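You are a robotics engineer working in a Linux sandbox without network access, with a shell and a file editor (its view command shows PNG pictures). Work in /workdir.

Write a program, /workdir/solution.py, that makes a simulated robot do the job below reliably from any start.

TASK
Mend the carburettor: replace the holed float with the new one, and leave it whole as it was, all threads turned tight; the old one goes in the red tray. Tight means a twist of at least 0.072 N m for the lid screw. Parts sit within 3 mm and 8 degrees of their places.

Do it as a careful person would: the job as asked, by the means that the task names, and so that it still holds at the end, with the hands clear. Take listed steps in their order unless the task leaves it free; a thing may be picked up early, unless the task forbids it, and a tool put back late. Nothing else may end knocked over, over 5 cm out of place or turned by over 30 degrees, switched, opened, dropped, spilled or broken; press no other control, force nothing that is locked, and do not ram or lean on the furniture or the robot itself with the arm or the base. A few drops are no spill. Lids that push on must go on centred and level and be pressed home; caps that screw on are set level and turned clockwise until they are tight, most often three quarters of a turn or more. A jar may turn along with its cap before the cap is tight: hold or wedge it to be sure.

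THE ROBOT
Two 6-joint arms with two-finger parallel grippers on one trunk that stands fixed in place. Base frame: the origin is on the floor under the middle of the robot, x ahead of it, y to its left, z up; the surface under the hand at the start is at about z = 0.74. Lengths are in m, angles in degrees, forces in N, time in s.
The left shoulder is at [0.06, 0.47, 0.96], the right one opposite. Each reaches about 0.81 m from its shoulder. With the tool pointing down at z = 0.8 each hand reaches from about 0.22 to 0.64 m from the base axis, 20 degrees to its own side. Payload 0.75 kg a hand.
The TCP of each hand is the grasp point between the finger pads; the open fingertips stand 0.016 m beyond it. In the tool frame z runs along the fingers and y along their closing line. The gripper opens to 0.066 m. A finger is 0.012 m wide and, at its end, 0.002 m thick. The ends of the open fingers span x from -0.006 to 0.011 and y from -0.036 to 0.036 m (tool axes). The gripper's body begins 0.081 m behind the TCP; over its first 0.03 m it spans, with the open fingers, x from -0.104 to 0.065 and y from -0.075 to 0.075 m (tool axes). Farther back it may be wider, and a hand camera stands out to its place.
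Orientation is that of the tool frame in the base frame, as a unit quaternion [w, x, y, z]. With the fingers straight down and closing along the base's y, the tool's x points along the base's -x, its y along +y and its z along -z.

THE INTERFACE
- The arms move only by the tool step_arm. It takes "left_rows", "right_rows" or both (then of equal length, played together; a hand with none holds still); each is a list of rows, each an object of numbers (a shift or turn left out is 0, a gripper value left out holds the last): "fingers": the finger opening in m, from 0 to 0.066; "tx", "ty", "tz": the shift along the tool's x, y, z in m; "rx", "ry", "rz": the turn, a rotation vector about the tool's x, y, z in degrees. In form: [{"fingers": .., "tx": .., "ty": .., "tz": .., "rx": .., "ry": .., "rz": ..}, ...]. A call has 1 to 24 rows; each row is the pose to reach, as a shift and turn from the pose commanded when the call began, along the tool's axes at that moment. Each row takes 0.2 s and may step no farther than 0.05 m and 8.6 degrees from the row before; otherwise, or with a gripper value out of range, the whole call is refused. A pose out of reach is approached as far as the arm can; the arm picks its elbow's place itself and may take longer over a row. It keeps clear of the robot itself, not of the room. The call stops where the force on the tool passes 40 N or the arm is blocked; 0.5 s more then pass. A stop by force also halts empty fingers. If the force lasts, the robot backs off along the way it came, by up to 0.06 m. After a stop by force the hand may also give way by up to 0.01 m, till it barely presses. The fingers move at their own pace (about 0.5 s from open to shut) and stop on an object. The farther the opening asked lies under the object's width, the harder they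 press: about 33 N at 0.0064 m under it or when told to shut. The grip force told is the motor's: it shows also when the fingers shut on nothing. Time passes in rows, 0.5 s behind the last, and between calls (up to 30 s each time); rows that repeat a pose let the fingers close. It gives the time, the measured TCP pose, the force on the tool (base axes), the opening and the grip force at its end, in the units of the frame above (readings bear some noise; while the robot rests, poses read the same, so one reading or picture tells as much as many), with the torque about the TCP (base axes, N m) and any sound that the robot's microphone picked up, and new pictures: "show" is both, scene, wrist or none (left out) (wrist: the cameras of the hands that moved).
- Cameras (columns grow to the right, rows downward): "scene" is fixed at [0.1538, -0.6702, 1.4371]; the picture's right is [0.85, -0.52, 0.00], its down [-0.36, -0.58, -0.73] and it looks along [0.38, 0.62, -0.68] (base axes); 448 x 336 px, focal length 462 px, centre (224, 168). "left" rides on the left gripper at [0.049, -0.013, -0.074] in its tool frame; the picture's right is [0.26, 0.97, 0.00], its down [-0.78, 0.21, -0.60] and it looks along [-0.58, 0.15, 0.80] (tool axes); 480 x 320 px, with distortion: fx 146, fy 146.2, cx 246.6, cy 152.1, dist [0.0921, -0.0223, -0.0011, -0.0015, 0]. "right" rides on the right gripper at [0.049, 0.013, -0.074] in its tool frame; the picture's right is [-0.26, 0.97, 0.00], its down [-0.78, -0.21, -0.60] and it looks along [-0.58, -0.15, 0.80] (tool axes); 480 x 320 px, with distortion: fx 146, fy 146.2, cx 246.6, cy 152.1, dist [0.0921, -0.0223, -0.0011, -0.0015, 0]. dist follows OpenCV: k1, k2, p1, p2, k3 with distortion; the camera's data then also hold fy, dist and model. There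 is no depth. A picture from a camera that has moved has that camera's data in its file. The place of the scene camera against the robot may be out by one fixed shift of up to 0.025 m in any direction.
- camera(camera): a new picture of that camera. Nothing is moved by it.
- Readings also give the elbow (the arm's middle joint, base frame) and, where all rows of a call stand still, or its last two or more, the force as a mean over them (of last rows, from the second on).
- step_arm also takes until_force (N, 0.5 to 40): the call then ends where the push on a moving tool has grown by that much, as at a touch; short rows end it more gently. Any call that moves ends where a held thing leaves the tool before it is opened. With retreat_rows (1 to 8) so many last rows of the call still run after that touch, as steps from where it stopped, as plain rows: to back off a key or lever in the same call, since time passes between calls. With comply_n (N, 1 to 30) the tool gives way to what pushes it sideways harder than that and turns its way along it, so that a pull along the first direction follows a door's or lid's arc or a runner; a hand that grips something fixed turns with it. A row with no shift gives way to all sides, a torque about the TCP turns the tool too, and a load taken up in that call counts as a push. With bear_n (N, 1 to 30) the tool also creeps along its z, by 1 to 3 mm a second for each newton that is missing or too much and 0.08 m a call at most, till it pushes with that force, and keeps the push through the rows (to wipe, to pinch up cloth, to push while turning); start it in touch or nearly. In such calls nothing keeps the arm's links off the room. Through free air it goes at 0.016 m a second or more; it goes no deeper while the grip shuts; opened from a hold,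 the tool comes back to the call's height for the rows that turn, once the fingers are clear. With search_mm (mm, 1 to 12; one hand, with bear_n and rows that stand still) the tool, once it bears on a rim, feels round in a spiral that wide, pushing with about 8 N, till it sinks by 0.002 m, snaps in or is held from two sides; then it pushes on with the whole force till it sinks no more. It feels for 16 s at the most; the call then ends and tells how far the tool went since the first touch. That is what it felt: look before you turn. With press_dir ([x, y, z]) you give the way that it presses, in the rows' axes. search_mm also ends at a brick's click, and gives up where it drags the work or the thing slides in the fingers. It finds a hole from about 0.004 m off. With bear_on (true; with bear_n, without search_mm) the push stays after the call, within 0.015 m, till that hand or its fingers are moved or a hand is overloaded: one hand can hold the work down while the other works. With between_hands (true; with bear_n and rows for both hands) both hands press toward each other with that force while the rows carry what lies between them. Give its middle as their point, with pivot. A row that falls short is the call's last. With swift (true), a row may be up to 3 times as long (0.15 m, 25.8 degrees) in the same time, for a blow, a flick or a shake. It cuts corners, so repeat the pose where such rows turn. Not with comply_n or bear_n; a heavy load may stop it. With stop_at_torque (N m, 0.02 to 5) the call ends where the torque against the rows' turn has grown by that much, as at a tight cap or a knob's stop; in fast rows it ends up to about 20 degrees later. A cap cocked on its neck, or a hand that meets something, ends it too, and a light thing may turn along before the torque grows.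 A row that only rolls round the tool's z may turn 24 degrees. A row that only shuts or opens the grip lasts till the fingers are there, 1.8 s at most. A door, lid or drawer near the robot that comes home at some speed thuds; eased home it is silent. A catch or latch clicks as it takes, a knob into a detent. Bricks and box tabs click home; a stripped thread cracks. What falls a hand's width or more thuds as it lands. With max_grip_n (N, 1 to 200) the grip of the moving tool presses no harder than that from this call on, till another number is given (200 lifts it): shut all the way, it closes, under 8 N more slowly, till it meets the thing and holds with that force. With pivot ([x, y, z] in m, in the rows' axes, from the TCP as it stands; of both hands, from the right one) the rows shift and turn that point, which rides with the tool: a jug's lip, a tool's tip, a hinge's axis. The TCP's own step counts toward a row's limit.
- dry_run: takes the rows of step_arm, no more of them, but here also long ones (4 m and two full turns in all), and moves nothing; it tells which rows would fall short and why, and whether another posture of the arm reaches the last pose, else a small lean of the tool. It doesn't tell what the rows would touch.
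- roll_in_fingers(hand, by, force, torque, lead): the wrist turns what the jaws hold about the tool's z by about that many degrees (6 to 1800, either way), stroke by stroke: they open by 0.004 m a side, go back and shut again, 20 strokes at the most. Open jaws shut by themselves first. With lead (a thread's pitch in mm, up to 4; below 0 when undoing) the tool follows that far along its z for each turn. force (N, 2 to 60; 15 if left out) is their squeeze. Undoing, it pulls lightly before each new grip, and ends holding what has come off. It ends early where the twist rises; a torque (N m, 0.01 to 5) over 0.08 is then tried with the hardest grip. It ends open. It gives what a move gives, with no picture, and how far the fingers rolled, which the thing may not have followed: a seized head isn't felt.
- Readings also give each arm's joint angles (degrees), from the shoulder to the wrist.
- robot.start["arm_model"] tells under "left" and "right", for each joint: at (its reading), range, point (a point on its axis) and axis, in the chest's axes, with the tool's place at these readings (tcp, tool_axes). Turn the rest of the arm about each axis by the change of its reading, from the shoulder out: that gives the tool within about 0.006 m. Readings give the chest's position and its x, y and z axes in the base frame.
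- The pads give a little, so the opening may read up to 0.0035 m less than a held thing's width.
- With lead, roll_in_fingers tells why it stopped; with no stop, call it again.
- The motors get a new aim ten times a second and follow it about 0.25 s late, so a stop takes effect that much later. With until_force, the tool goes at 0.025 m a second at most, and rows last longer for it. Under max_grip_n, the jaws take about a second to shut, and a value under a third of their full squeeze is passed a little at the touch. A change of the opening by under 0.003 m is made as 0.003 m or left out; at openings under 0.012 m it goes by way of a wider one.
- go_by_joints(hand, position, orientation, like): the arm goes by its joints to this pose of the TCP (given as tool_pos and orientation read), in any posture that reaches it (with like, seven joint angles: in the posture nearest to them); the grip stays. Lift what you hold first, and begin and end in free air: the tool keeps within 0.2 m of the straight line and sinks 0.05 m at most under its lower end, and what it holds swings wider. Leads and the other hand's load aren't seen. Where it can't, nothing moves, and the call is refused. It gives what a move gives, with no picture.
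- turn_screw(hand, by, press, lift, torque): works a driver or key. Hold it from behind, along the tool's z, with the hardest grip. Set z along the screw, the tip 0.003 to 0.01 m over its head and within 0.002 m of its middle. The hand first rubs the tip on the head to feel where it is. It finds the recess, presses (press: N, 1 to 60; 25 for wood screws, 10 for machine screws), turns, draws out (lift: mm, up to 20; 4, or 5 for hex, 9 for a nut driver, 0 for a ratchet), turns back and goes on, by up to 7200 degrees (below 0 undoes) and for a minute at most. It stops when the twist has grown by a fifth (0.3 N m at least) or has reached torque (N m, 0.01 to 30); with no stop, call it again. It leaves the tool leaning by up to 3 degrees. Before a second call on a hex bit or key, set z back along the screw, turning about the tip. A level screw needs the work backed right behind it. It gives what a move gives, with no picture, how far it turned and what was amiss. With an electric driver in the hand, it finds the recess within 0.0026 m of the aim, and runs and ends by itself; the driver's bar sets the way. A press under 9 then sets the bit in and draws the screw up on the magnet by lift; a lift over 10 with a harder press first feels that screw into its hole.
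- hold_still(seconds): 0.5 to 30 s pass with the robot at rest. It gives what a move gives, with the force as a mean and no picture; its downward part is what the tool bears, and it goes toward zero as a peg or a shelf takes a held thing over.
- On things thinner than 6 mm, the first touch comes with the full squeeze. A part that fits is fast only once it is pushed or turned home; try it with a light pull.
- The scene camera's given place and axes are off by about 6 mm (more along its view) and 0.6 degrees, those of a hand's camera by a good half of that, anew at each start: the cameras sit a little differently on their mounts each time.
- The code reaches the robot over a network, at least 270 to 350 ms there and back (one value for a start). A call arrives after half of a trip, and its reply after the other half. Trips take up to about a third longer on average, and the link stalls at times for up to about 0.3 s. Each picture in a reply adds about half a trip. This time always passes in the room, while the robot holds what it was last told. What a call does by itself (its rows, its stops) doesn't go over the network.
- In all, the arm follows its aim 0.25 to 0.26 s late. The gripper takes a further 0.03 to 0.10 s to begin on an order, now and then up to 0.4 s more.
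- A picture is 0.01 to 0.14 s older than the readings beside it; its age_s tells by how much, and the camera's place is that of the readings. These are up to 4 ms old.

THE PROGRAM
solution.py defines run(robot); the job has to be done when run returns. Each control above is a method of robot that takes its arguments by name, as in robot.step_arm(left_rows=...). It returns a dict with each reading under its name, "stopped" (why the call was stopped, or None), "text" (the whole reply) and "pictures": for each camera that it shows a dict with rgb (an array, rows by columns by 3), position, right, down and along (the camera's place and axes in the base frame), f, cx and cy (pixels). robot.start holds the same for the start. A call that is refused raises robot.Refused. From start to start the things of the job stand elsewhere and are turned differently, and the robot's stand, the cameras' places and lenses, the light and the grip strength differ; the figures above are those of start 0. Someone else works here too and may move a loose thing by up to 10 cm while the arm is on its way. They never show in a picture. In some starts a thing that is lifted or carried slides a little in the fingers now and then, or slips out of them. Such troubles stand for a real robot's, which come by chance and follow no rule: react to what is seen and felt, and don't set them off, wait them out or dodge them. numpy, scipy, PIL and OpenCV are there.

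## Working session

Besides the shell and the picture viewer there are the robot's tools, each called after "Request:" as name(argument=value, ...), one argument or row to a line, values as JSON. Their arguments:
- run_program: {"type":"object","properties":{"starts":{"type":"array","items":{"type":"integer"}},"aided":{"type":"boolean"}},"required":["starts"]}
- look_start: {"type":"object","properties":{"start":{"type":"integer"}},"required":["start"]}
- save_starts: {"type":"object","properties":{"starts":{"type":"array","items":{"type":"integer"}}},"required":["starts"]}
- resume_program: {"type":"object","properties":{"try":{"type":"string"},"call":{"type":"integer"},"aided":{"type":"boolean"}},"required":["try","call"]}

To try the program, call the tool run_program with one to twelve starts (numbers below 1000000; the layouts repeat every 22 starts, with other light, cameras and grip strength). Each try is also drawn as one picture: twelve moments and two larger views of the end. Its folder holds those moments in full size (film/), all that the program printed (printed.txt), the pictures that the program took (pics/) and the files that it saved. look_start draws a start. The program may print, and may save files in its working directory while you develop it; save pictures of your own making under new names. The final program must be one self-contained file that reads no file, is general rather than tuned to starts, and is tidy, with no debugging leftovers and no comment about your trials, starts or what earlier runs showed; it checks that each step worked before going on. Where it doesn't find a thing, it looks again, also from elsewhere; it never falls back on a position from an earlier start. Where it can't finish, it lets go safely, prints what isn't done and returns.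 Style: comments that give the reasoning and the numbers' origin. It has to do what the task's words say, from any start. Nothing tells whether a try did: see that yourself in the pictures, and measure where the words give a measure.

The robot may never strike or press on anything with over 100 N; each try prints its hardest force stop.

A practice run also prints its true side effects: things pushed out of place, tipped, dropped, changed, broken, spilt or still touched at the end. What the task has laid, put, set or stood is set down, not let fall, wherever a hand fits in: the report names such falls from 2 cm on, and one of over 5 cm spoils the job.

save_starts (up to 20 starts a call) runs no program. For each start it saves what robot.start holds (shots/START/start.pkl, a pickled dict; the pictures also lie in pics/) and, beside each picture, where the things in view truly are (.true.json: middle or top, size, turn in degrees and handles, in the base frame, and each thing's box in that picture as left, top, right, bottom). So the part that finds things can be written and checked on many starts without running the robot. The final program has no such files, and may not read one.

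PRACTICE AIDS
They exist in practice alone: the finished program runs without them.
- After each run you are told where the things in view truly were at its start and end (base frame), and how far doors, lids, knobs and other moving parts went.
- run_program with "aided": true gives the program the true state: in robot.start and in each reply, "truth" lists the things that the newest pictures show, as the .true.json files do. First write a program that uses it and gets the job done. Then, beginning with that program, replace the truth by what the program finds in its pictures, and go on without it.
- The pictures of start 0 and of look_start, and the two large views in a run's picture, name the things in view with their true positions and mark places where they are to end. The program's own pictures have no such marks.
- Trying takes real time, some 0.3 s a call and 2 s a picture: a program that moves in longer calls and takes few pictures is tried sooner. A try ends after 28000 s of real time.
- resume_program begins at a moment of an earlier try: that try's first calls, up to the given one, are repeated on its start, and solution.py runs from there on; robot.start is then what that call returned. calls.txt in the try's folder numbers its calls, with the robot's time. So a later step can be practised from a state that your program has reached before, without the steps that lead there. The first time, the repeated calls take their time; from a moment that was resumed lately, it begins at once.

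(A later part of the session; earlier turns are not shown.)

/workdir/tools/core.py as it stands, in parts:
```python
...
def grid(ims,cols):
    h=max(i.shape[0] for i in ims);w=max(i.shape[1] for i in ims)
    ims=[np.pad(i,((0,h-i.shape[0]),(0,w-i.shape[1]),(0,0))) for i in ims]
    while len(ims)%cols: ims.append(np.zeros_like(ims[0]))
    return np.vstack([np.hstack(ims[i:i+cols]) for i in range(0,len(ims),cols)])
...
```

```bash
cd /workdir && head -24 runs/048_start2/printed.txt | cut -c1-130; python - <<'E'
import cv2,numpy as np,sys
sys.path.insert(0,'tools')
from core import grid
ims=[cv2.imread(f) for f in ['runs/048_start1/p0333.png','runs/048_start1/p0335.png','runs/048_start2/p0031.png','runs/048_start2/p0037.png','runs/048_start2/p0045.png','runs/048_start2/p0041.png']]
cv2.imwrite('view/a.png',grid(ims,3))
E
```

```text
   0      0  ===== 0 find the carburettor and the parts
   0      0  > park left
   1      3  > calibrate right
   8     11   mount [-2.7 -1.4  1.2] 0.78
   9     11   carb False right [  0.   0. 740.] [0. 0. 0. 0. 0. 0.]
  11     15   carb False right [  0.   0. 740.] [0. 0. 0. 0. 0. 0.]
  13     19   carb True right [489.7  59.9 743.8] [ 0.1 -0.   0.  -0.4 -0.9 -0.7]
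  15     23   look r [-111.8 -146.5  169. ] yaw 100 lean 28.8 78/85 True corr [ 3.8 -5.2  0.6] 0.9
  18     28   look r [-115.8 -145.3  148.1] yaw 51 lean 31.5 51/65 True corr [-0.2 -0.9  0. ] 0.1
  21     33   look r [-114.8 -143.9  191.2] yaw 12 lean 27.0 77/91 True corr [0.7 0.6 0.5] 0.5
  23     37  look r [-148.3 -119.   200.6] yaw 56 lean 34.9 85/93 True corr [-0.   0.3  0. ] 0.2
  23     37  spot True red tray est [-139.4   80.1    7.1] y-73 t0 ERR [-0.4  6.1 -3.9] true y-73 t0
  23     37  spot False new float
  23     37  spot True screw block est [155.6 -45.3   5.9] y83 t0 ERR [ 0.6 -1.3 -0.1] true y-97 t0
  25     40  look r [ -45.5 -208.9  199. ] yaw 40 lean 13.6 15/17 False corr [0. 0. 0.] 0.0
  25     40  spot True red tray est [-138.5   76.1    8. ] y-72 t0 ERR [ 0.5  2.1 -3. ] true y-73 t0
  25     40  spot False new float
  25     40  spot True screw block est [156.9 -47.5   5.8] y83 t0 ERR [ 1.9 -3.5 -0.2] true y-97 t0
  27     44  look r [-180.2  -97.9  198.3] yaw 61 lean 15.6 30/34 True corr [-0.1  0.2 -0.2] 0.1
  27     44  spot True red tray est [-138.6   78.4    8.4] y-73 t0 ERR [ 0.4  4.4 -2.6] true y-73 t0
  27     44  spot False new float
  27     44  spot False screw block
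  27     44  > find right new float
  29     48   look r [-117.2 -142.1  199.1] yaw 51 lean 25.7 66/71 True corr [0.1 0.2 0. ] 0.2
```

View /workdir/view/a.png

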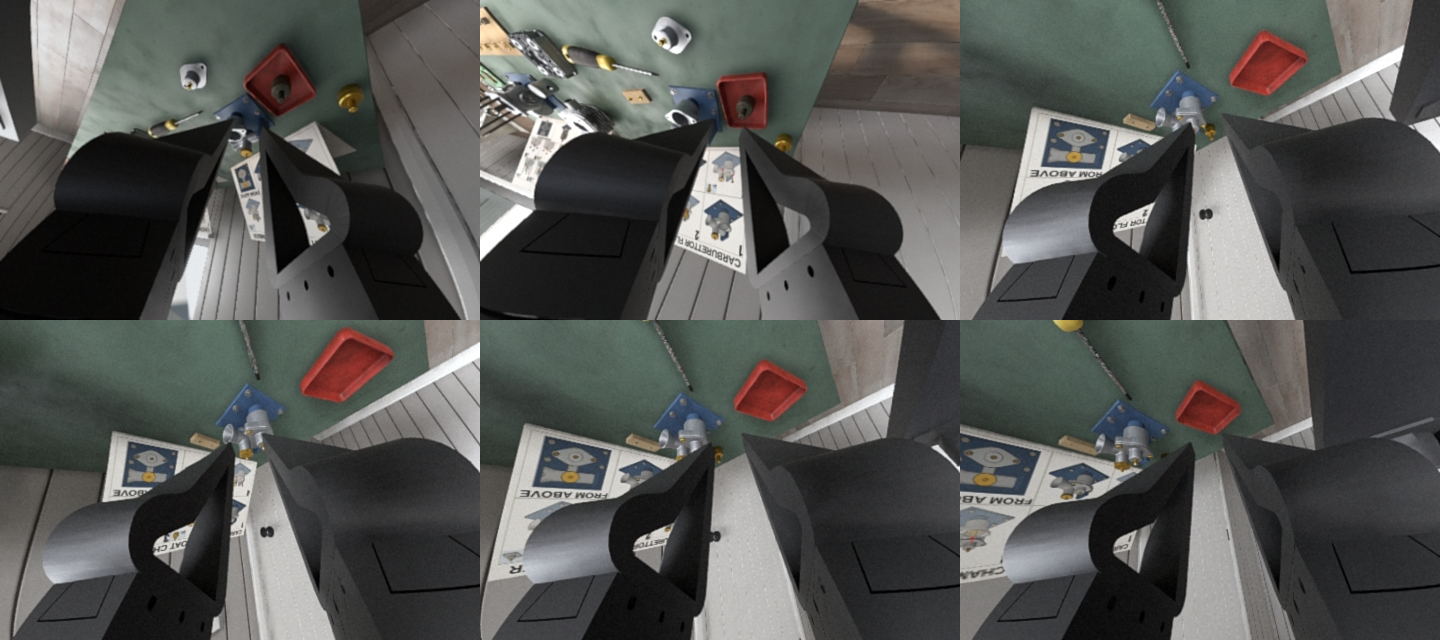

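```bash
cd /workdir; wc -l src/* exp/*; cat src/a_geometry.py src/d_arm.py
```

```text
    66 src/a_geometry.py
   294 src/b_vision.py
   141 src/c_models.py
   306 src/d_arm.py
   269 src/e_things.py
   560 src/f_job.py
    19 exp/bear.py
    89 exp/dbg.py
    19 exp/e1.py
    24 exp/e10.py
    20 exp/e11.py
    10 exp/e12.py
    17 exp/e13.py
    18 exp/e14.py
    13 exp/e15.py
    36 exp/e16.py
    21 exp/e17.py
    23 exp/e18.py
    25 exp/e19.py
    23 exp/e2.py
    45 exp/e20.py
    41 exp/e21.py
    43 exp/e22.py
    41 exp/e22base.py
    23 exp/e23.py
    46 exp/e24.py
    56 exp/e25.py
    21 exp/e26.py
    25 exp/e27.py
    40 exp/e28.py
    48 exp/e29.py
    30 exp/e3.py
    47 exp/e30.py
    41 exp/e31.py
    43 exp/e32.py
    24 exp/e33.py
    13 exp/e4.py
    21 exp/e5.py
    18 exp/e6.py
    20 exp/e7.py
    19 exp/e8.py
    29 exp/e9.py
   138 exp/harness.py
    25 exp/ik.py
    47 exp/lib.py
    10 exp/peek.py
    15 exp/ring.py
    25 exp/sb.py
    30 exp/sd.py
     9 exp/vdrive.py
  3026 total
import copy
import itertools

import cv2
import numpy as np
from scipy.spatial import ConvexHull
from scipy.spatial.transform import Rotation

MM = 0.001


# ------------------------------------------------------------------ geometry

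def pose(rot=np.eye(3), at=(0.0, 0.0, 0.0)):
    T = np.eye(4)
    T[:3, :3], T[:3, 3] = rot, at
    return T


def shift(x=0.0, y=0.0, z=0.0):
    return pose(at=(x, y, z))


def turn(axis, degrees):
    """Rotation about "x", "y", "z" or a given direction, as a pose."""
    axis = np.eye(3)["xyz".index(axis)] if isinstance(axis, str) else unit(axis)
    return pose(Rotation.from_rotvec(axis * np.radians(degrees)).as_matrix())


def small_move(six):
    """Pose from a rotation vector (radians) and a shift."""
    return pose(Rotation.from_rotvec(six[:3]).as_matrix(), six[3:])


def as_six(T):
    return np.r_[Rotation.from_matrix(T[:3, :3]).as_rotvec(), T[:3, 3]]


def inverse(T):
    return pose(T[:3, :3].T, -T[:3, :3].T @ T[:3, 3])


def apply(T, points):
    return np.asarray(points, float) @ T[:3, :3].T + T[:3, 3]


def unit(v):
    v = np.asarray(v, float)
    return v / np.maximum(np.linalg.norm(v, axis=-1, keepdims=True), 1e-12)


def angle_of(T):
    return float(np.degrees(np.linalg.norm(as_six(T)[:3])))


def tilt_of(T):
    """Angle between the z axis of a pose and that of its frame, in degrees."""
    return float(np.degrees(np.arccos(np.clip(T[2, 2], -1, 1))))


def yaw_of(T):
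    return float(np.degrees(np.arctan2(T[1, 0] - T[0, 1], T[0, 0] + T[1, 1])))


def wrap(degrees, period=360.0):
    return (degrees + period / 2) % period - period / 2


# ----------------------------------------------------------------------- arms

DOWN = pose(np.diag([-1.0, 1.0, -1.0]))  # fingers down, closing along y, camera on the robot's side
OPEN = 0.066
BENCH_HEIGHT = 0.74
CRUISE = 0.165  # height of the TCP at which a held float clears the carburettor (0.1 m) by 15 mm
UPRIGHT_REACH = 0.58  # from the shoulder, with the fingers straight down


class Failure(Exception):
    """A step of the job that could not be done."""


class Mishap(Failure):
    """Something that a fresh look and another attempt may put right."""


def hand_pose(point, yaw, lean=0.0, pad=(0.0, 0.0, 0.0)):
    """The tool with its `pad` at a point, and its fingers leaning toward `yaw` about their closing line."""
    return shift(*point) @ turn("z", yaw) @ turn("y", -lean) @ DOWN @ shift(*-np.asarray(pad))


class Arm:
    """One arm: its kinematics, what its readings are off by, and its joints' friction.

    All poses given to it and by it are true poses of the tool in the work frame.
    """

    BEAR = 0.7
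    JOINTS = [0, 1, 3, 4, 5, 6]  # the third of the seven listed joints is fixed
    # A joint stays put until its aim leads it by this many degrees (seen in 1 mm steps to and fro).
    DEAD_BAND = np.array([0.33, 0.68, 0.52, 0.10, 0.12, 0.05])
    # What the readings are off by: six joint offsets (degrees), a shift, and a
    # small turn and shift of the tool that holds only nearby.
    NEARBY = np.array([np.radians(0.2)] * 3 + [0.5 * MM] * 3)
    DOUBT = np.r_[1.0, 1.0, 1.0, 2.5, 2.5, 2.5, 25 * MM, 25 * MM, 12 * MM, NEARBY]

    def __init__(self, robot, hand):
        self.robot, self.hand = robot, hand
        model = robot.start["arm_model"][hand]
        chest = pose(np.array(robot.start["chest axes"], float).T, robot.start["chest position"])
        self.axes = unit(np.array(model["axis"])[self.JOINTS] @ chest[:3, :3].T)
        self.pivots = apply(chest, np.array(model["point"])[self.JOINTS])
        self.zero = np.array(model["at"])[self.JOINTS]
        self.limits = np.array(model["range"])[self.JOINTS]
        u, _, vt = np.linalg.svd(np.array(model["tool_axes"]).T)
        self.rest = chest @ pose(u @ vt, model["tcp"])
        self.origin = np.array([0.0, 0.0, BENCH_HEIGHT])  # of the work frame, in the base frame
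        self.error = np.zeros(15)
        self.doubt = np.diag(self.DOUBT ** 2)
        self.lead = np.zeros(6)  # of each joint's aim over the joint
        self.side = 1 if hand == "left" else -1
        self.held = None
        self.read = None
        self.take(robot.start)
        self.mount = inverse(self.read) @ Picture(robot.start["pictures"][hand]).read

    # -- kinematics

    def forward(self, joints):
        """Tool pose in the base frame, and its turn and shift (tool axes) per degree of each joint."""
        turns = Rotation.from_rotvec(self.axes * np.radians(joints - self.zero)[:, None]).as_matrix()
        T, axes, pivots = np.eye(4), [], []
        for rot, axis, pivot in zip(turns, self.axes, self.pivots):
            axes.append(T[:3, :3] @ axis)
            pivots.append(apply(T, pivot))
            T = T @ pose(rot, pivot - rot @ pivot)
        T = T @ self.rest
        slopes = np.c_[axes @ T[:3, :3], np.cross(axes, T[:3, 3] - pivots) @ T[:3, :3]]
        return T, np.radians(slopes.T)

    def solve(self, T, joints):
        """Joints for a tool pose in the base frame, from a guess; None if there are none."""
        weight = np.array([0.2] * 3 + [1.0] * 3)
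        for _ in range(40):
            here, slopes = self.forward(joints)
            miss, slopes = as_six(inverse(here) @ T) * weight, slopes * weight[:, None]
            if np.linalg.norm(miss) < 2e-5:
                return joints
            step = np.linalg.solve(slopes.T @ slopes + 1e-9 * np.eye(6), slopes.T @ miss)
            joints = joints + step * min(1.0, 20 / np.abs(step).max())
            joints[2] = max(joints[2], self.limits[2, 0])  # the elbow stays bent upward
        return None

    def offset(self, points):
        """Level way from the shoulder to points in the work frame."""
        return np.asarray(points)[..., :2] + (self.origin - self.error[6:9] - self.pivots[0])[:2]

    def distance(self, points):
        return np.linalg.norm(self.offset(points), axis=-1)

    def bearing(self, point):
        x, y = self.offset(point)
        return float(np.degrees(np.arctan2(y, x)))

    def posture(self, target):
        """Joints for a target, or None unless they are well within their ranges."""
        goal = shift(*(self.origin - self.error[6:9])) @ target
        waist = self.bearing(target[:3, 3])
        roll = wrap(waist - yaw_of(target @ DOWN))
        sense = np.sign(self.axes[0, 2])  # the left arm counts these two joints the other way round
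        joints = self.solve(goal, np.array([sense * waist, 40, 60, 0, 80, sense * roll]))
        if joints is None:
            return None
        joints = joints - self.error[:6]
        # A nearly straight elbow can hardly be steered, and the robot stops it at about 12 degrees.
        low, high = self.limits[:, 0] + (3, 3, 16, 3, 3, 4), self.limits[:, 1] - (3, 3, 3, 3, 3, 4)
        return joints if np.all((joints > low) & (joints < high)) else None

    def within_reach(self, target, pad=(0.0, 0.0, 0.0)):
        """The target, leant outward about the tool's point `pad` just as far as the arm needs."""
        point = apply(target, pad)
        about = shift(*point) @ turn("z", self.bearing(point))
        for lean in np.r_[0:10, 10:46:3]:
            leant = about @ turn("y", -lean) @ inverse(about) @ target
            if self.posture(leant) is not None:
                return leant
        raise Mishap(f"the {self.hand} hand cannot reach that far")

    def view_of(self, point, height, swing=0.0):
        """A pose from which the camera sees a point on the bench clear of the fingers."""
        back = max(self.distance(point) - 0.5, 0.0)
        # The camera is 0.05 m nearer and 0.07 m higher than the TCP; it sees best 15 degrees off the tool's axis.
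        lean = np.clip(np.degrees(np.arctan2(back + 0.05, height + 0.07)) - 15, 0, 35)
        above = shift(point[0], point[1], height) @ turn("z", self.bearing(point))
        return self.within_reach(above @ shift(x=-back) @ turn("y", -lean) @ turn("z", swing) @ DOWN)

    # -- readings

    def take(self, reply):
        before = self.read
        w, x, y, z = reply[self.hand + "_orientation"]
        self.read = pose(Rotation.from_quat([x, y, z, w]).as_matrix(), reply[self.hand + "_tool_pos"])
        self.joints = np.array(reply[self.hand + "_joint angles"], float)[self.JOINTS]
        self.opening = reply[self.hand + "_gripper_width"]
        self.grip = reply[self.hand + "_grasp_force"]
        if before is not None:
            # The part of the error that holds only nearby fades over some 6 cm or 60 degrees.
            way = inverse(before) @ self.read
            kept = np.exp(-np.linalg.norm(way[:3, 3]) / 0.06 - angle_of(way) / 60 - 0.05)
            fade = np.r_[np.ones(9), np.full(6, kept)]
            self.error = self.error * fade
            self.doubt = self.doubt * np.outer(fade, fade) + np.diag((1 - fade ** 2) * self.DOUBT ** 2)

    def tool(self, error=None):
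        """Where the tool truly is."""
        error = self.error if error is None else error
        bend = self.forward(self.joints + error[:6])[0] @ inverse(self.forward(self.joints)[0])
        return shift(*(error[6:9] - self.origin)) @ bend @ self.read @ small_move(error[9:])

    def camera(self):
        return self.tool() @ self.mount

    def fingers(self):
        """The fingers as solids in the camera's frame."""
        return [(solid, inverse(self.mount) @ shift(y=side * self.opening / 2))
                for side, solids in FINGERS.items() for solid in solids]

    def look(self):
        data = self.robot.camera(camera=self.hand)["pictures"][self.hand]
        return Picture(data)

    def locate(self, picture, solids, others=(), reaches=(4, 3, 2)):
        """Learn the tool's true pose from a picture of solids that stand in the work frame."""
        tool = self.tool()
        slopes = np.array([as_six(inverse(tool) @ self.tool(self.error + 1e-6 * e)) / 1e-6
                           for e in np.eye(15)]).T
        fit = fit_model(picture, solids, lambda v: inverse(tool @ small_move(v) @ self.mount),
                        slopes @ self.doubt @ slopes.T, self.fingers() + list(others), reaches)
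        fit.used = fit.matched >= 25 and fit.share >= 0.6
        if fit.used:
            self.doubt = np.linalg.inv(np.linalg.inv(self.doubt) + slopes.T @ fit.information @ slopes)
            self.error = self.error + self.doubt @ slopes.T @ (fit.pull + fit.information @ fit.values)
        return fit

    # -- moves

    def play(self, rows, **options):
        reply = self.robot.step_arm(**{self.hand + "_rows": rows}, **options)
        self.take(reply)
        if self.held and self.opening < self.held.width / 2:
            thing, self.held = self.held, None
            raise Mishap(f"the {thing.name} slipped out of the fingers")
        return reply

    def set_fingers(self, opening):
        self.play([{"fingers": float(opening)}] * 2)

    def drive(self, path, leads, fingers=None, touching=False, **options):
        """Play joint changes `path`, with each joint's aim led by `leads`."""
        joints, before = self.joints, self.read
        aim = inverse(self.forward(joints + self.lead)[0])
        rows = []
        for change, lead in zip(path, leads):
            six = as_six(aim @ self.forward(joints + change + lead)[0])
            row = dict(zip(("rx", "ry", "rz", "tx", "ty", "tz"), map(float, np.r_[np.degrees(six[:3]), six[3:]])))
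            if fingers is not None:
                row["fingers"] = float(fingers)
            rows.append(row)
        reply = self.play(rows, **options)
        if reply["stopped"]:
            self.lead = np.array(leads[-1], float)
        else:
            gone = self.solve(self.forward(joints)[0] @ inverse(before) @ self.read, self.joints)
            gone = (self.joints if gone is None else gone) - joints
            # A joint that has moved freely trails its aim by its dead band; what seems more is sag.
            # Any other may be held by a contact, and would leap when let go if its lead were lost track of.
            limit = self.DEAD_BAND + 2.0 * (touching | (np.abs(gone) < 0.08))
            self.lead = np.clip(path[-1] + leads[-1] - gone, -limit, limit)
        return reply

    def move(self, target, fingers=None, pace=0.025, **options):
        """Go straight to a pose, `pace` metres a row at most, with the joints' friction taken up."""
        here = self.tool()
        way = as_six(inverse(here) @ target)
        length = max(np.linalg.norm(way[3:]) / pace, np.degrees(np.linalg.norm(way[:3])) / 6.5)
        if length > 18:
            reply = self.move(here @ small_move(way / 2), fingers, pace, **options)
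            return reply if reply["stopped"] else self.move(target, fingers, pace, **options)
        # The last rows are short, or the arm would slide on past its aim.
        steps = np.r_[np.ones(int(np.ceil(length))), 0.5, 0.2]
        first = self.joints + self.error[:6]
        start, joints = self.forward(first)[0], [first]
        for share in np.cumsum(steps) / steps.sum():
            joints.append(self.solve(start @ small_move(way * share), joints[-1]))
            if joints[-1] is None:
                raise Mishap(f"the {self.hand} hand cannot reach that far")
        path = np.array(joints) - first
        pushes = np.diff(path, axis=0) / (steps / steps.sum())[:, None]
        leads = self.DEAD_BAND * np.clip(pushes / 0.05, -1, 1)
        return self.drive(path, np.vstack([leads[:1], leads]), fingers, **options)

    def ease(self):
        """Stop pressing on what the tool has come down on, without leaving it."""
        back = -0.3 * self.DEAD_BAND * np.sign(self.lead) * (0, 1, 1, 0, 0, 0)
        self.drive([np.zeros(6)] * 3, [np.zeros(6), back, back], touching=True)

    def travel(self, target, fingers=None):
        """Go to a pose over the top of everything on the bench."""
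        stops = [self.within_reach(shift(z=CRUISE - T[2, 3]) @ T)
                 for T in (self.tool(), target) if T[2, 3] < CRUISE - 0.01]
        for stop in stops + [target]:
            if self.move(stop, fingers)["stopped"]:
                raise Mishap(f"the {self.hand} arm met something on its way")

    def miss(self, target):
        """Turn and shift from the tool to a target, in the tool's axes."""
        return as_six(inverse(self.tool()) @ target)

    def settle(self, target, aside=0.9 * MM, along=0.35 * MM, degrees=1.0, tries=10):
        """Creep up on a nearby pose, to within `aside` across the fingers and `along` them.

        The wrist has little friction, so it does the finest part. Even so a joint
        slips by up to 0.3 degrees at a time, and several tries may be needed.
        """
        weight = 1 / np.array([np.radians(degrees)] * 3 + [aside, aside, along])
        for _ in range(tries):
            miss = self.miss(target) * weight
            if max(np.linalg.norm(miss[:3]), np.linalg.norm(miss[3:5]), abs(miss[5])) < 1:
                return True
            if np.abs(miss / weight)[:3].max() > 0.06 or np.abs(miss / weight)[3:].max() > 0.008:
                self.move(target, pace=0.006)
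                continue
            slopes = self.forward(self.joints)[1] * weight[:, None]
            options = []
            for heavy in np.ndindex(2, 2, 2):
                used = slopes * np.r_[heavy, 1, 1, 1]
                change = np.linalg.solve(used.T @ used + 0.01 * np.eye(6), used.T @ miss)
                options.append((np.sum((miss - used @ change) ** 2) + 0.2 * sum(heavy), change))
            change = 0.8 * min(options, key=lambda option: option[0])[1]
            # A joint that would not budge is pushed a little harder.
            harder = np.clip(self.lead * np.sign(change) - self.DEAD_BAND, 0, 0.2)
            lead = (self.DEAD_BAND + harder) * np.clip(change / 0.04, -1, 1)
            self.drive([change * 0.3, change], [lead] * 2)
        return False

    def swivel(self, point, spot, degrees, fingers, pace=20.0):
        """Set the fingers, then turn about the upright through the tool's `point`, which ends over `spot`.

        The wrist alone does it, leaning by a degree or so, so that the other joints stay put.
        """
        first = self.joints + self.error[:6]
        here = self.tool()
        base = here @ inverse(self.forward(first)[0])

        def state(change):
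            T = base @ self.forward(first + change)[0]
            return np.r_[apply(T, point)[:2] / MM, yaw_of(T @ inverse(here))]

        start, end = state(np.zeros(6)), np.r_[np.asarray(spot)[:2] / MM, degrees]
        path = [np.zeros(6)]
        for goal in np.linspace(start, end, max(int(np.ceil(abs(degrees) / pace)), 1) + 1)[1:]:
            change = path[-1].copy()
            for _ in range(3):
                now = state(change)
                slopes = np.array([(state(change + 0.01 * e) - now) / 0.01 for e in np.eye(6)[3:]]).T
                change[3:] += np.linalg.solve(slopes, goal - now)
            path.append(change)
        # Shoulder and elbow lean downward within their dead bands, so that the hand does not creep up.
        rise = self.forward(first)[1][5] * (0, -1, -1, 0, 0, 0)
        down = -self.BEAR * self.DEAD_BAND[1] * rise / abs(rise[1])
        leads = [down + self.DEAD_BAND * np.clip(step / 0.05, -1, 1) for step in np.diff(path, axis=0)]
        # The first row does not move, so it lasts until the fingers are there.
        return self.drive(path + path[-1:], [self.lead] + leads + leads[-1:], fingers, touching=True, swift=pace > 8)
```

```bash
cd /workdir; cat src/f_job.py
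```

```text
# -------------------------------------------------------------------- the job

class Job:
    """Takes the carburettor apart and puts it together again, one arm at a time."""

    STEEPEST = 38          # lean of the fingers, in degrees, at which the hand still clears the bench
    STEEPEST_IN_BORE = 24  # and at which they still fit into the chamber beside the float's stem
    STROKE = 88.0          # degrees; further round, the fingers would meet the lid's boss
    RISE = Screw.PITCH * STROKE / 360

    def __init__(self, robot):
        self.arms = [Arm(robot, "right"), Arm(robot, "left")]
        self.bench = Bench()
        self.arm = None  # the one that is over the bench
        self.calibrated = []
        self.block_home = None

    # -- arms

    def park(self, arm):
        """Draw an arm back to its own side, well over the bench."""
        point = np.array([0.25, 0.38 * arm.side, BENCH_HEIGHT + 0.26]) - arm.origin + arm.error[6:9]
        arm.travel(hand_pose(point, 0))

    def use(self, arm):
        """Make room for an arm, and calibrate it the first time."""
        if arm is not self.arm:
            self.park(next(other for other in self.arms if other is not arm))
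            self.arm = arm
        if arm not in self.calibrated:
            self.calibrate(arm)
            self.calibrated.append(arm)
        return arm

    def calibrate(self, arm):
        """Find the camera's place on the hand, and then the hand's place by the carburettor."""
        points = [(0, 0)] if self.calibrated else [(0.46, -0.1), (0.46, -0.25), (0.46, 0.05), (0.36, -0.1)]
        nominal, matched = arm.mount, 0.0
        for swing, point in itertools.product((0, 35 * arm.side), points):
            arm.travel(arm.view_of(point, 0.22, swing))
            if matched < 0.6:
                shots = []
                for opening in (OPEN, 0.042, 0.02):
                    arm.set_fingers(opening)
                    shots.append((arm.look(), arm.opening))
                arm.mount, matched = fit_mount(nominal, shots)
            if self.bench.find_carburettor(arm):
                break
        else:
            raise Failure("the carburettor is nowhere to be seen")
        # Views from other sides tell the joints' offsets from one another.
        for height, swing in ((0.17, -50 * arm.side), (0.15, 0), (0.19, 40 * arm.side)):
            arm.travel(arm.view_of((0, 0), height, swing))
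            if not self.bench.look(arm).located and not self.bench.find_carburettor(arm):
                raise Failure("the carburettor cannot be made out from close by")

    def survey(self):
        bench, (right, left) = self.bench, self.arms
        self.use(right)
        left.origin = right.origin - right.error[6:9]
        for point in bench.VIEWS[1:4]:
            right.travel(right.view_of(point, 0.2))
            picture = bench.look(right)
            for thing in (bench.tray, bench.new_float, bench.block):
                bench.spot(right, picture, thing)
        for thing in (bench.tray, bench.new_float, bench.block):
            if thing.pose is None:
                bench.find(right, thing)

    def persist(self, step, *arguments):
        """Do a step, and after a mishap free the hand and begin it again."""
        for _ in range(5):
            try:
                return step(*arguments)
            except Mishap as mishap:
                trouble = mishap
                print(f"Trying again: {mishap}.")
                self.free_hand()
        raise Failure(str(trouble))

    def free_hand(self):
        """Set down whatever the hand holds, and raise it."""
        arm = self.arm
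        for screw in self.bench.screws:
            screw.rest = None
        if not arm.held:
            arm.set_fingers(max(arm.opening, 0.014))
        arm.move(arm.within_reach(shift(z=0.02) @ arm.tool()), pace=0.006)
        if arm.held and arm.held not in self.bench.screws:
            self.set_aside(arm, [arm])

    # -- carrying

    def hand_yaw(self, arm, thing, T):
        """How the hand is turned at a thing's pose: leaning outward then reaches farthest."""
        bearing = arm.bearing(T[:3, 3])
        if thing is self.bench.lid and max(arm.distance([T[:2, 3], (0, 0)])) < UPRIGHT_REACH + 0.015:
            return yaw_of(T) - 90 * arm.side  # the camera is then over an ear, and sees how the lid is turned
        if thing is self.bench.block:
            # The jaws span it only crosswise, but turn it square from 20 degrees off.
            off = wrap(yaw_of(T) - bearing, 180)
            play = 0 if arm.distance(T[:3, 3]) < UPRIGHT_REACH else 20
            return bearing + off - np.clip(off, -play, play)
        return bearing

    def lean_for(self, arm, thing, T):
        """The least lean at which an arm can lift a thing straight up from a pose, and some to spare."""
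        yaw = self.hand_yaw(arm, thing, T)
        point = thing.grip_point(T) + (0, 0, 0.045)
        for lean in range(0, self.STEEPEST + 1, 2):
            if arm.posture(hand_pose(point, yaw, lean, thing.pad)) is not None:
                return lean + 2 * (lean > 0)
        return np.inf

    def grip(self, arm, thing, T):
        """Shut the fingers on a thing that stands at a pose, and note how it sits in them."""
        arm.set_fingers(0)
        if abs(arm.opening - thing.width) > 0.0025:
            arm.set_fingers(thing.opening)
            raise Mishap(f"the fingers missed the {thing.name}")
        thing.hold = self.hold_of(arm, thing, T)
        thing.pose, thing.seated, arm.held = None, False, thing

    def hold_of(self, arm, thing, T):
        """The pads centre a thing and bring its axis into their plane."""
        tool = arm.tool()
        point = apply(inverse(tool), thing.grip_point(T)) * (1, 0, 1)
        lean = np.degrees(np.arctan2(-tool[2, 0], -tool[2, 2]))
        yaw = yaw_of(T) - yaw_of(tool @ DOWN)
        if thing is self.bench.block:
            yaw = 180 * round(yaw / 180)
        return shift(*point) @ DOWN @ turn("y", lean) @ turn("z", yaw) @ shift(z=-thing.grip_height)

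    def release(self, arm):
        """Open the fingers and lift them off; returns the thing."""
        thing, arm.held = arm.held, None
        T = arm.tool() @ thing.hold
        thing.yaw = yaw_of(T)
        thing.pose = shift(*T[:3, 3]) @ turn("z", thing.yaw)
        arm.set_fingers(min(thing.opening, thing.width + 0.014))
        arm.move(arm.within_reach(shift(z=0.025) @ arm.tool(), thing.pad), pace=0.005)
        return thing

    def pick(self, arm, thing, lean):
        bench, planned = self.bench, thing.pose

        def target(height):
            point = thing.grip_point(thing.pose) + (0, 0, height)
            return hand_pose(point, self.hand_yaw(arm, thing, thing.pose), lean, thing.pad)

        def check():
            picture = bench.look(arm)
            if thing.seated or thing is bench.old_float:
                return
            if not bench.spot(arm, picture, thing):
                bench.find(arm, thing)
                raise Mishap(f"the {thing.name} was not where it had been")
            if np.linalg.norm((thing.pose - planned)[:3, 3]) > 0.02:
                raise Mishap(f"the {thing.name} has been moved")

        self.use(arm)
        arm.travel(arm.within_reach(target(0.075), thing.pad), fingers=thing.opening)
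        check()
        arm.move(target(0.028), pace=0.01)
        check()
        arm.settle(target(0.022), 1.2 * MM, 2.5 * MM)
        arm.move(target(0), pace=0.004)
        arm.settle(target(0), 1.5 * MM, 1.2 * MM, tries=4)
        lifted = target(0.045)
        self.grip(arm, thing, thing.pose)
        arm.move(lifted, pace=0.005)

    def holding_at(self, arm, T, yaw=None):
        """The tool's pose that brings the held thing to T, or turned about T's axis so that the hand has `yaw`."""
        tool = T @ inverse(arm.held.hold)
        if yaw is not None:
            tool = T @ turn("z", yaw - yaw_of(tool @ DOWN)) @ inverse(arm.held.hold)
        return tool

    def lower(self, arm, target, beyond):
        """Bring the held thing down until it rests; returns how far above the target that is."""
        for _ in range(3):  # the joints' friction alone can feel like a touch
            before = arm.tool()[2, 3]
            arm.move(shift(z=-beyond) @ target, pace=0.002, until_force=5)
            height = arm.tool()[2, 3] - target[2, 3]
            if height < 1.5 * MM or before - arm.tool()[2, 3] < 0.5 * MM:
                break
        return height

    def set_down(self, arm, T, yaw):
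        target = self.holding_at(arm, T, yaw)
        arm.move(arm.within_reach(shift(z=0.012) @ target, arm.held.pad), pace=0.01)
        self.lower(arm, arm.within_reach(target, arm.held.pad), 0.008)
        return self.release(arm)

    def set_aside(self, arm, arms):
        """Stand the held thing on a free spot that the given arms can reach."""
        bench, thing, spot = self.bench, arm.held, None
        for point in bench.VIEWS:
            last, spot = spot, bench.free_spot(thing, arms)
            if spot is None:
                arm.travel(arm.view_of(point, 0.2))
            elif last is not None and np.linalg.norm((spot - last)[:3, 3]) < 0.03:
                break  # it is still free when seen from above it
            else:
                above = self.holding_at(arm, shift(z=0.115) @ spot, self.hand_yaw(arm, thing, spot))
                arm.travel(arm.within_reach(above))
            bench.look(arm)
        if spot is None:
            raise Failure(f"there is no room to set the {thing.name} down")
        self.set_down(arm, spot, self.hand_yaw(arm, thing, spot))

    def put_in_tray(self, arm):
        bench, tray = self.bench, self.bench.tray
        for _ in range(3):
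            planned = tray.pose
            yaw = arm.bearing(planned[:3, 3])
            arm.travel(arm.within_reach(self.holding_at(arm, shift(z=0.09) @ planned, yaw)))
            if not bench.spot(arm, bench.look(arm), tray):
                bench.find(arm, tray)
            if np.linalg.norm((tray.pose - planned)[:3, 3]) < 0.02:
                break
        floor = tray.pose @ shift(z=TRAY_FLOOR * MM)
        if arm.posture(self.holding_at(arm, floor, yaw)) is None:
            floor = shift(*-0.02 * unit(arm.offset(floor[:3, 3]))) @ floor  # 8 mm are still left to the wall
        if arm.posture(self.holding_at(arm, floor, yaw)) is None:
            raise Mishap("the tray is out of this hand's reach")
        self.set_down(arm, floor, yaw)

    def fit_in(self, arm, seat, depth, yaw):
        """Lower the held thing straight into the chamber, which it enters by `depth`."""
        bench, thing = self.bench, arm.held

        def target(height):
            return arm.within_reach(self.holding_at(arm, shift(z=height) @ seat, yaw), thing.pad)

        arm.travel(target(depth + 0.025))
        bench.fit_hold(arm, bench.look(arm))
        for _ in range(4):
            arm.move(target(depth + 0.008), pace=0.006)
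            picture = bench.look(arm)
            bench.fit_hold(arm, picture)
            arm.settle(target(depth + 0.005), 0.7 * MM, 1.5 * MM, 0.7, tries=15)
            if picture.located and self.lower(arm, target(0), 0.005) < 2.5 * MM:
                self.release(arm)
                thing.pose, thing.seated = seat, True
                return
        raise Mishap(f"the {thing.name} will not go in")

    def carry(self, thing, goal, put):
        """Bring a thing to the pose goal() and put(arm) it there; by way of the bench if no arm reaches both."""
        for _ in range(3):
            if thing.pose is None:
                self.bench.find(self.arm, thing)
            leans = {arm: (self.lean_for(arm, thing, thing.pose), self.lean_for(arm, thing, goal()))
                     for arm in self.arms}
            arm = min(self.arms, key=lambda a: max(leans[a]) + 5 * (a is not self.arm))
            in_bore = thing.seated or np.linalg.norm(goal()[:2, 3]) < MM
            if max(leans[arm]) <= (self.STEEPEST_IN_BORE if in_bore else self.STEEPEST):
                self.pick(arm, thing, max(leans[arm]))
                return put(arm)
            self.move_aside(thing, [min(self.arms, key=lambda a: leans[a][1])])
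        raise Failure(f"neither arm can bring the {thing.name} to its place")

    def move_aside(self, thing, takers):
        """Move a thing to a free spot within easy reach of the arms that will need it."""
        if thing.pose is None:
            self.bench.find(self.arm, thing)
        leans = {arm: self.lean_for(arm, thing, thing.pose) for arm in self.arms}
        arm = min(self.arms, key=lambda a: leans[a] + 5 * (a is not self.arm))
        arms = [a for a in self.arms if a is arm or a in takers]
        spot, lean = self.bench.free_spot(thing, arms), leans[arm]
        if spot is not None:
            lean = max(lean, self.lean_for(arm, thing, spot))
        if np.isinf(lean):
            raise Failure(f"the {thing.name} is out of reach")
        self.pick(arm, thing, lean)
        self.set_aside(arm, arms)

    # -- screws

    def at_head(self, arm, screw, hole, height, yaw, lean=0.0):
        """The fingers round a screw's head that stands `height` over a hole."""
        point = screw.grip_point(shift(z=height) @ hole)
        target = arm.within_reach(hand_pose(point, yaw, lean, screw.pad), screw.pad)
        # Leaning lowers a corner of the open fingertips, 7 mm from their middle.
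        return shift(z=0.007 * np.sin(np.radians(tilt_of(target @ DOWN)))) @ target

    def approach(self, arm, target, opening):
        """Bring the open fingers to a pose just over a screw, without brushing it."""
        if np.linalg.norm(arm.miss(target)[3:5]) > 0.025:
            arm.travel(shift(z=0.02) @ target, fingers=opening)
            self.bench.look(arm)
        else:
            arm.set_fingers(opening)
            rise = (target - arm.tool())[2, 3]
            if rise > 0.004:
                arm.move(shift(z=rise) @ arm.tool(), pace=0.004)
        arm.move(target, pace=0.006)

    def inspect(self, arm, screw):
        """Look at a screw in the lid from close above, and measure how far its head stands out."""
        bench, hole = self.bench, self.bench.lid_hole(screw)
        screw.rest = None
        for yaw in (-90, -70, -110):
            self.approach(arm, self.at_head(arm, screw, hole, 0.014, yaw * arm.side), screw.opening)
            picture = bench.look(arm)
            lift = bench.head_lift(arm, picture, hole)
            if picture.located and lift is not None:
                screw.lift = float(np.clip(lift, 0, Screw.TRAVEL))
                return lift
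        raise Failure(f"the {screw.name} cannot be seen in the lid")

    def straddle(self, arm, screw, hole):
        """Lower the open fingers on either side of a screw's head until their tips rest; returns whether they do.

        Only 2.8 mm of the head are straight-sided, and touch gives the height better than sight does.
        """
        yaw = -90 * arm.side
        arm.settle(self.at_head(arm, screw, hole, 0.013, yaw), 1.0 * MM, 3 * MM)
        arm.move(self.at_head(arm, screw, hole, -0.0025, yaw), pace=0.003, touching=True)
        arm.ease()
        return arm.miss(self.at_head(arm, screw, hole, 0, yaw))[5] < 0.0015

    def regrip(self, arm, screw, sense):
        """Bring the open fingers round a screw's head, ready for a stroke."""
        hole, yaw = self.bench.lid_hole(screw), -90 * arm.side - sense * self.STROKE / 2
        upright = self.at_head(arm, screw, hole, 0, yaw)
        for _ in range(8):
            if screw.rest is None:
                if arm.miss(upright)[5] < 0.008:
                    self.inspect(arm, screw)
                if not self.straddle(arm, screw, hole):
                    self.inspect(arm, screw)
                    continue
                screw.rest = apply(arm.tool(), screw.pad)[2]
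            arm.swivel(screw.pad, hole[:3, 3], yaw - yaw_of(arm.tool() @ DOWN), screw.opening)
            off = apply(arm.tool(), screw.pad) - np.r_[hole[:2, 3], screw.rest]
            if (np.linalg.norm(off[:2]) < 2.5 * MM and -1.5 * MM < off[2] < 0.6 * MM + screw.lift
                    and tilt_of(inverse(upright) @ arm.tool()) < 2.5):
                return
            screw.rest = None
        raise Mishap(f"the fingers will not settle round the {screw.name}")

    def wind(self, arm, screw, sense, strokes, pace=20.0):
        """Turn a screw by strokes of the wrist: anticlockwise for sense 1, clockwise for -1."""
        spot, missed = self.bench.lid_hole(screw)[:3, 3], 0
        while strokes > 0:
            self.regrip(arm, screw, sense)
            arm.swivel(screw.pad, spot, sense * self.STROKE, 0, pace)
            if abs(arm.opening - screw.width) < 1.2 * MM:
                strokes -= 1
                screw.lift = float(np.clip(screw.lift + sense * self.RISE, 0, Screw.TRAVEL))
            else:
                screw.rest, missed = None, missed + 1
                if missed > 6:
                    raise Mishap(f"the fingers keep missing the {screw.name}")

    def draw_out(self, arm, screw):
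        """Pull lightly on a screw while turning it; returns whether it came."""
        hole = self.bench.lid_hole(screw)
        screw.rest = None  # the fingers creep up with the head; from the lid they get the whole of it
        self.regrip(arm, screw, 1)
        arm.swivel(screw.pad, hole[:3, 3], self.STROKE - 25, 0)
        low, point = arm.tool(), apply(arm.tool(), screw.pad)
        screw.hold, screw.rest = self.hold_of(arm, screw, hole @ shift(z=Screw.TRAVEL)), None
        # The arm is soft, about 1 N a millimetre, so a thread that still holds just keeps it down.
        arm.move(shift(*point) @ shift(z=0.008) @ turn("z", 20) @ shift(*-point) @ low, pace=0.003)
        gripped = arm.opening > screw.width / 2
        if gripped and arm.tool()[2, 3] - low[2, 3] > 0.004:
            screw.seated, arm.held = False, screw
            arm.move(arm.within_reach(shift(z=0.012) @ arm.tool(), screw.pad), pace=0.004)
            return True
        if gripped:
            arm.move(shift(z=(low - arm.tool())[2, 3]) @ arm.tool(), pace=0.003)
        return False

    def plant(self, arm, screw, hole, refresh):
        """Stand the held screw in hole(). The play is about a millimetre, so it may take several pecks."""
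        bench = self.bench
        yaw = -90 * arm.side

        def target(height, aside=0.0):
            T = shift(*hole(screw)[:3, 3]) @ shift(y=aside, z=height + SHANK * MM)
            return arm.within_reach(self.holding_at(arm, T, yaw), apply(screw.hold, (0, 0, -SHANK * MM)))

        def depth():
            return (hole(screw)[:3, 3] - apply(arm.tool() @ screw.hold, (0, 0, -SHANK * MM)))[2]

        for _ in range(3):
            planned = hole(screw)
            arm.travel(target(0.045))
            refresh(bench.look(arm))
            if np.linalg.norm((hole(screw) - planned)[:3, 3]) < 0.02:
                break
        # The pads fix the screw's tip crosswise, but along them it may have tipped unseen.
        for aside in MM * np.array([0, 0, 1, -1, 0, 2, -2, 1, -1, 3, -3, 0, 4, -4, 2, -2]):
            arm.move(target(0.007), pace=0.008)
            picture = bench.look(arm)
            refresh(picture)
            bench.fit_hold(arm, picture)
            arm.settle(target(0.003, aside), 0.5 * MM, 1 * MM, tries=15)
            arm.move(target(-0.005, aside), pace=0.002)
            if depth() > 0.002:
                arm.move(target(-0.009, aside), pace=0.002)
                if depth() > 0.0045:
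                    self.release(arm).pose = None
                    return
            arm.move(shift(z=0.008) @ arm.tool(), pace=0.004)
        raise Failure(f"the {screw.name} will not go into its hole")

    def see_block(self, picture):
        if not self.bench.spot(self.arm, picture, self.bench.block):
            self.bench.find(self.arm, self.bench.block)

    def unscrew(self, arm, screw):
        """Undo a screw until it comes away in the fingers."""
        for _ in range(8):
            lift = self.inspect(arm, screw)
            if lift > 0.9 * MM:
                break
            self.wind(arm, screw, 1, 3, pace=4.0)  # a tight screw gives way only slowly to fingers
            self.wind(arm, screw, 1, 9)
        else:
            raise Failure(f"the {screw.name} will not come undone")
        for _ in range(8):
            self.wind(arm, screw, 1, max(round((Screw.TRAVEL - screw.lift) / self.RISE), 0) + 2)
            if self.draw_out(arm, screw):
                return
        raise Failure(f"the {screw.name} will not come out")

    def take_out(self, screw):
        """Unscrew a screw and stand it in the block."""
        arm = self.use(screw.arm)
        if screw.seated:
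            self.unscrew(arm, screw)
        self.plant(arm, screw, self.bench.block_hole, self.see_block)
        screw.parked = True

    def fetch(self, arm, screw):
        """Take a screw from the block."""
        bench, yaw = self.bench, -90 * arm.side
        for height in (0.05, 0.05, 0.05, 0.016):
            target = self.at_head(arm, screw, bench.block_hole(screw), height, yaw)
            if np.linalg.norm(arm.miss(target)[3:5]) > 0.02:
                arm.travel(target, fingers=screw.opening)
            elif height < 0.05:
                arm.move(target, screw.opening, pace=0.008)
            else:
                continue
            self.see_block(bench.look(arm))
        hole = bench.block_hole(screw)
        if not self.straddle(arm, screw, hole):
            raise Mishap(f"the fingers landed on the {screw.name}")
        self.grip(arm, screw, hole @ shift(z=BLOCK_LIFT * MM))
        screw.parked = False
        arm.move(shift(z=0.02) @ arm.tool(), pace=0.003)

    def put_back(self, screw):
        """Take a screw from the block and stand it in its hole in the lid."""
        arm = self.use(screw.arm)
        if screw.parked:
            self.fetch(arm, screw)
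        self.plant(arm, screw, self.bench.lid_hole, lambda picture: None)
        screw.seated, screw.lift = True, Screw.TRAVEL

    def tighten(self, screw):
        """Run a screw down until its head is on the lid, and then turn it tight."""
        arm = self.use(screw.arm)
        for _ in range(8):
            if self.inspect(arm, screw) < 0.7 * MM:
                break
            self.wind(arm, screw, -1, max(round(screw.lift / self.RISE) - 2, 4))
        else:
            raise Failure(f"the {screw.name} does not go down its thread")
        self.wind(arm, screw, -1, 8)
        grip = arm.grip
        self.wind(arm, screw, -1, int(np.clip(6 + 2.5 * (33 - grip), 6, 40)), pace=4.0)
        self.inspect(arm, screw)

    # -- steps

    def choose_arms(self):
        """Give each screw to an arm that reaches it upright, and bring the block within their reach."""
        bench = self.bench
        for screw in bench.screws:
            point = bench.lid_hole(screw)[:3, 3]
            screw.arm = min(self.arms, key=lambda arm: max(arm.distance(point), 0.6))
        arms = [screw.arm for screw in bench.screws]
        if max(arm.distance(bench.block.pose[:3, 3]) for arm in arms) > UPRIGHT_REACH + 0.015:
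            self.block_home = bench.block.pose if self.block_home is None else self.block_home
            self.move_aside(bench.block, arms)

    def remove_lid(self):
        self.move_aside(self.bench.lid, [])

    def remove_old_float(self):
        bench = self.bench
        self.carry(bench.old_float, lambda: bench.tray.pose, self.put_in_tray)

    def fit_new_float(self):
        seat, depth = shift(z=CHAMBER_FLOOR * MM), (RIM - CHAMBER_FLOOR) * MM
        self.carry(self.bench.new_float, lambda: seat, lambda arm: self.fit_in(arm, seat, depth, arm.bearing((0, 0))))

    def replace_lid(self):
        bench = self.bench
        self.carry(bench.lid, lambda: SEAT, lambda arm: self.fit_in(arm, SEAT, SPIGOT * MM, None))
        arm = self.arm
        # From here the camera looks straight down on the lid, which shows clear of the fingers.
        arm.move(arm.within_reach(hand_pose((0, -0.035 * arm.side, 0.125), -90 * arm.side)), 0.03)
        if not bench.check_lid(arm):
            raise Mishap("the lid does not sit square on the chamber")

    def return_block(self):
        block, home = self.bench.block, self.block_home

        def put(arm):
            yaw = self.hand_yaw(arm, block, home)
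            arm.travel(arm.within_reach(self.holding_at(arm, shift(z=0.06) @ home, yaw)))
            self.set_down(arm, home, yaw)

        if home is not None:
            self.carry(block, lambda: home, put)

    def steps(self):
        right, left = self.bench.screws
        return [
            ("find the carburettor and the parts", self.survey),
            ("bring the screw block within reach", self.choose_arms),
            ("take the right screw out", self.take_out, right),
            ("take the left screw out", self.take_out, left),
            ("lift the lid off", self.remove_lid),
            ("put the holed float in the red tray", self.remove_old_float),
            ("put the new float in the chamber", self.fit_new_float),
            ("put the lid back on", self.replace_lid),
            ("put the left screw back", self.put_back, left),
            ("put the right screw back", self.put_back, right),
            ("tighten the right screw", self.tighten, right),
            ("tighten the left screw", self.tighten, left),
            ("put the screw block back", self.return_block),
        ]


def run(robot):
    job = Job(robot)
    steps = job.steps()
    try:
        while steps:
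            job.persist(*steps[0][1:])
            steps.pop(0)
        print("The carburettor is mended.")
    except (Failure, robot.Refused) as trouble:
        print(f"Giving up: {trouble}. Not done: " + "; ".join(step[0] for step in steps) + ".")
    try:
        job.free_hand()
        job.park(job.arm)
    except (Failure, robot.Refused) as trouble:
        print(f"The hand could not be drawn back: {trouble}.")
```

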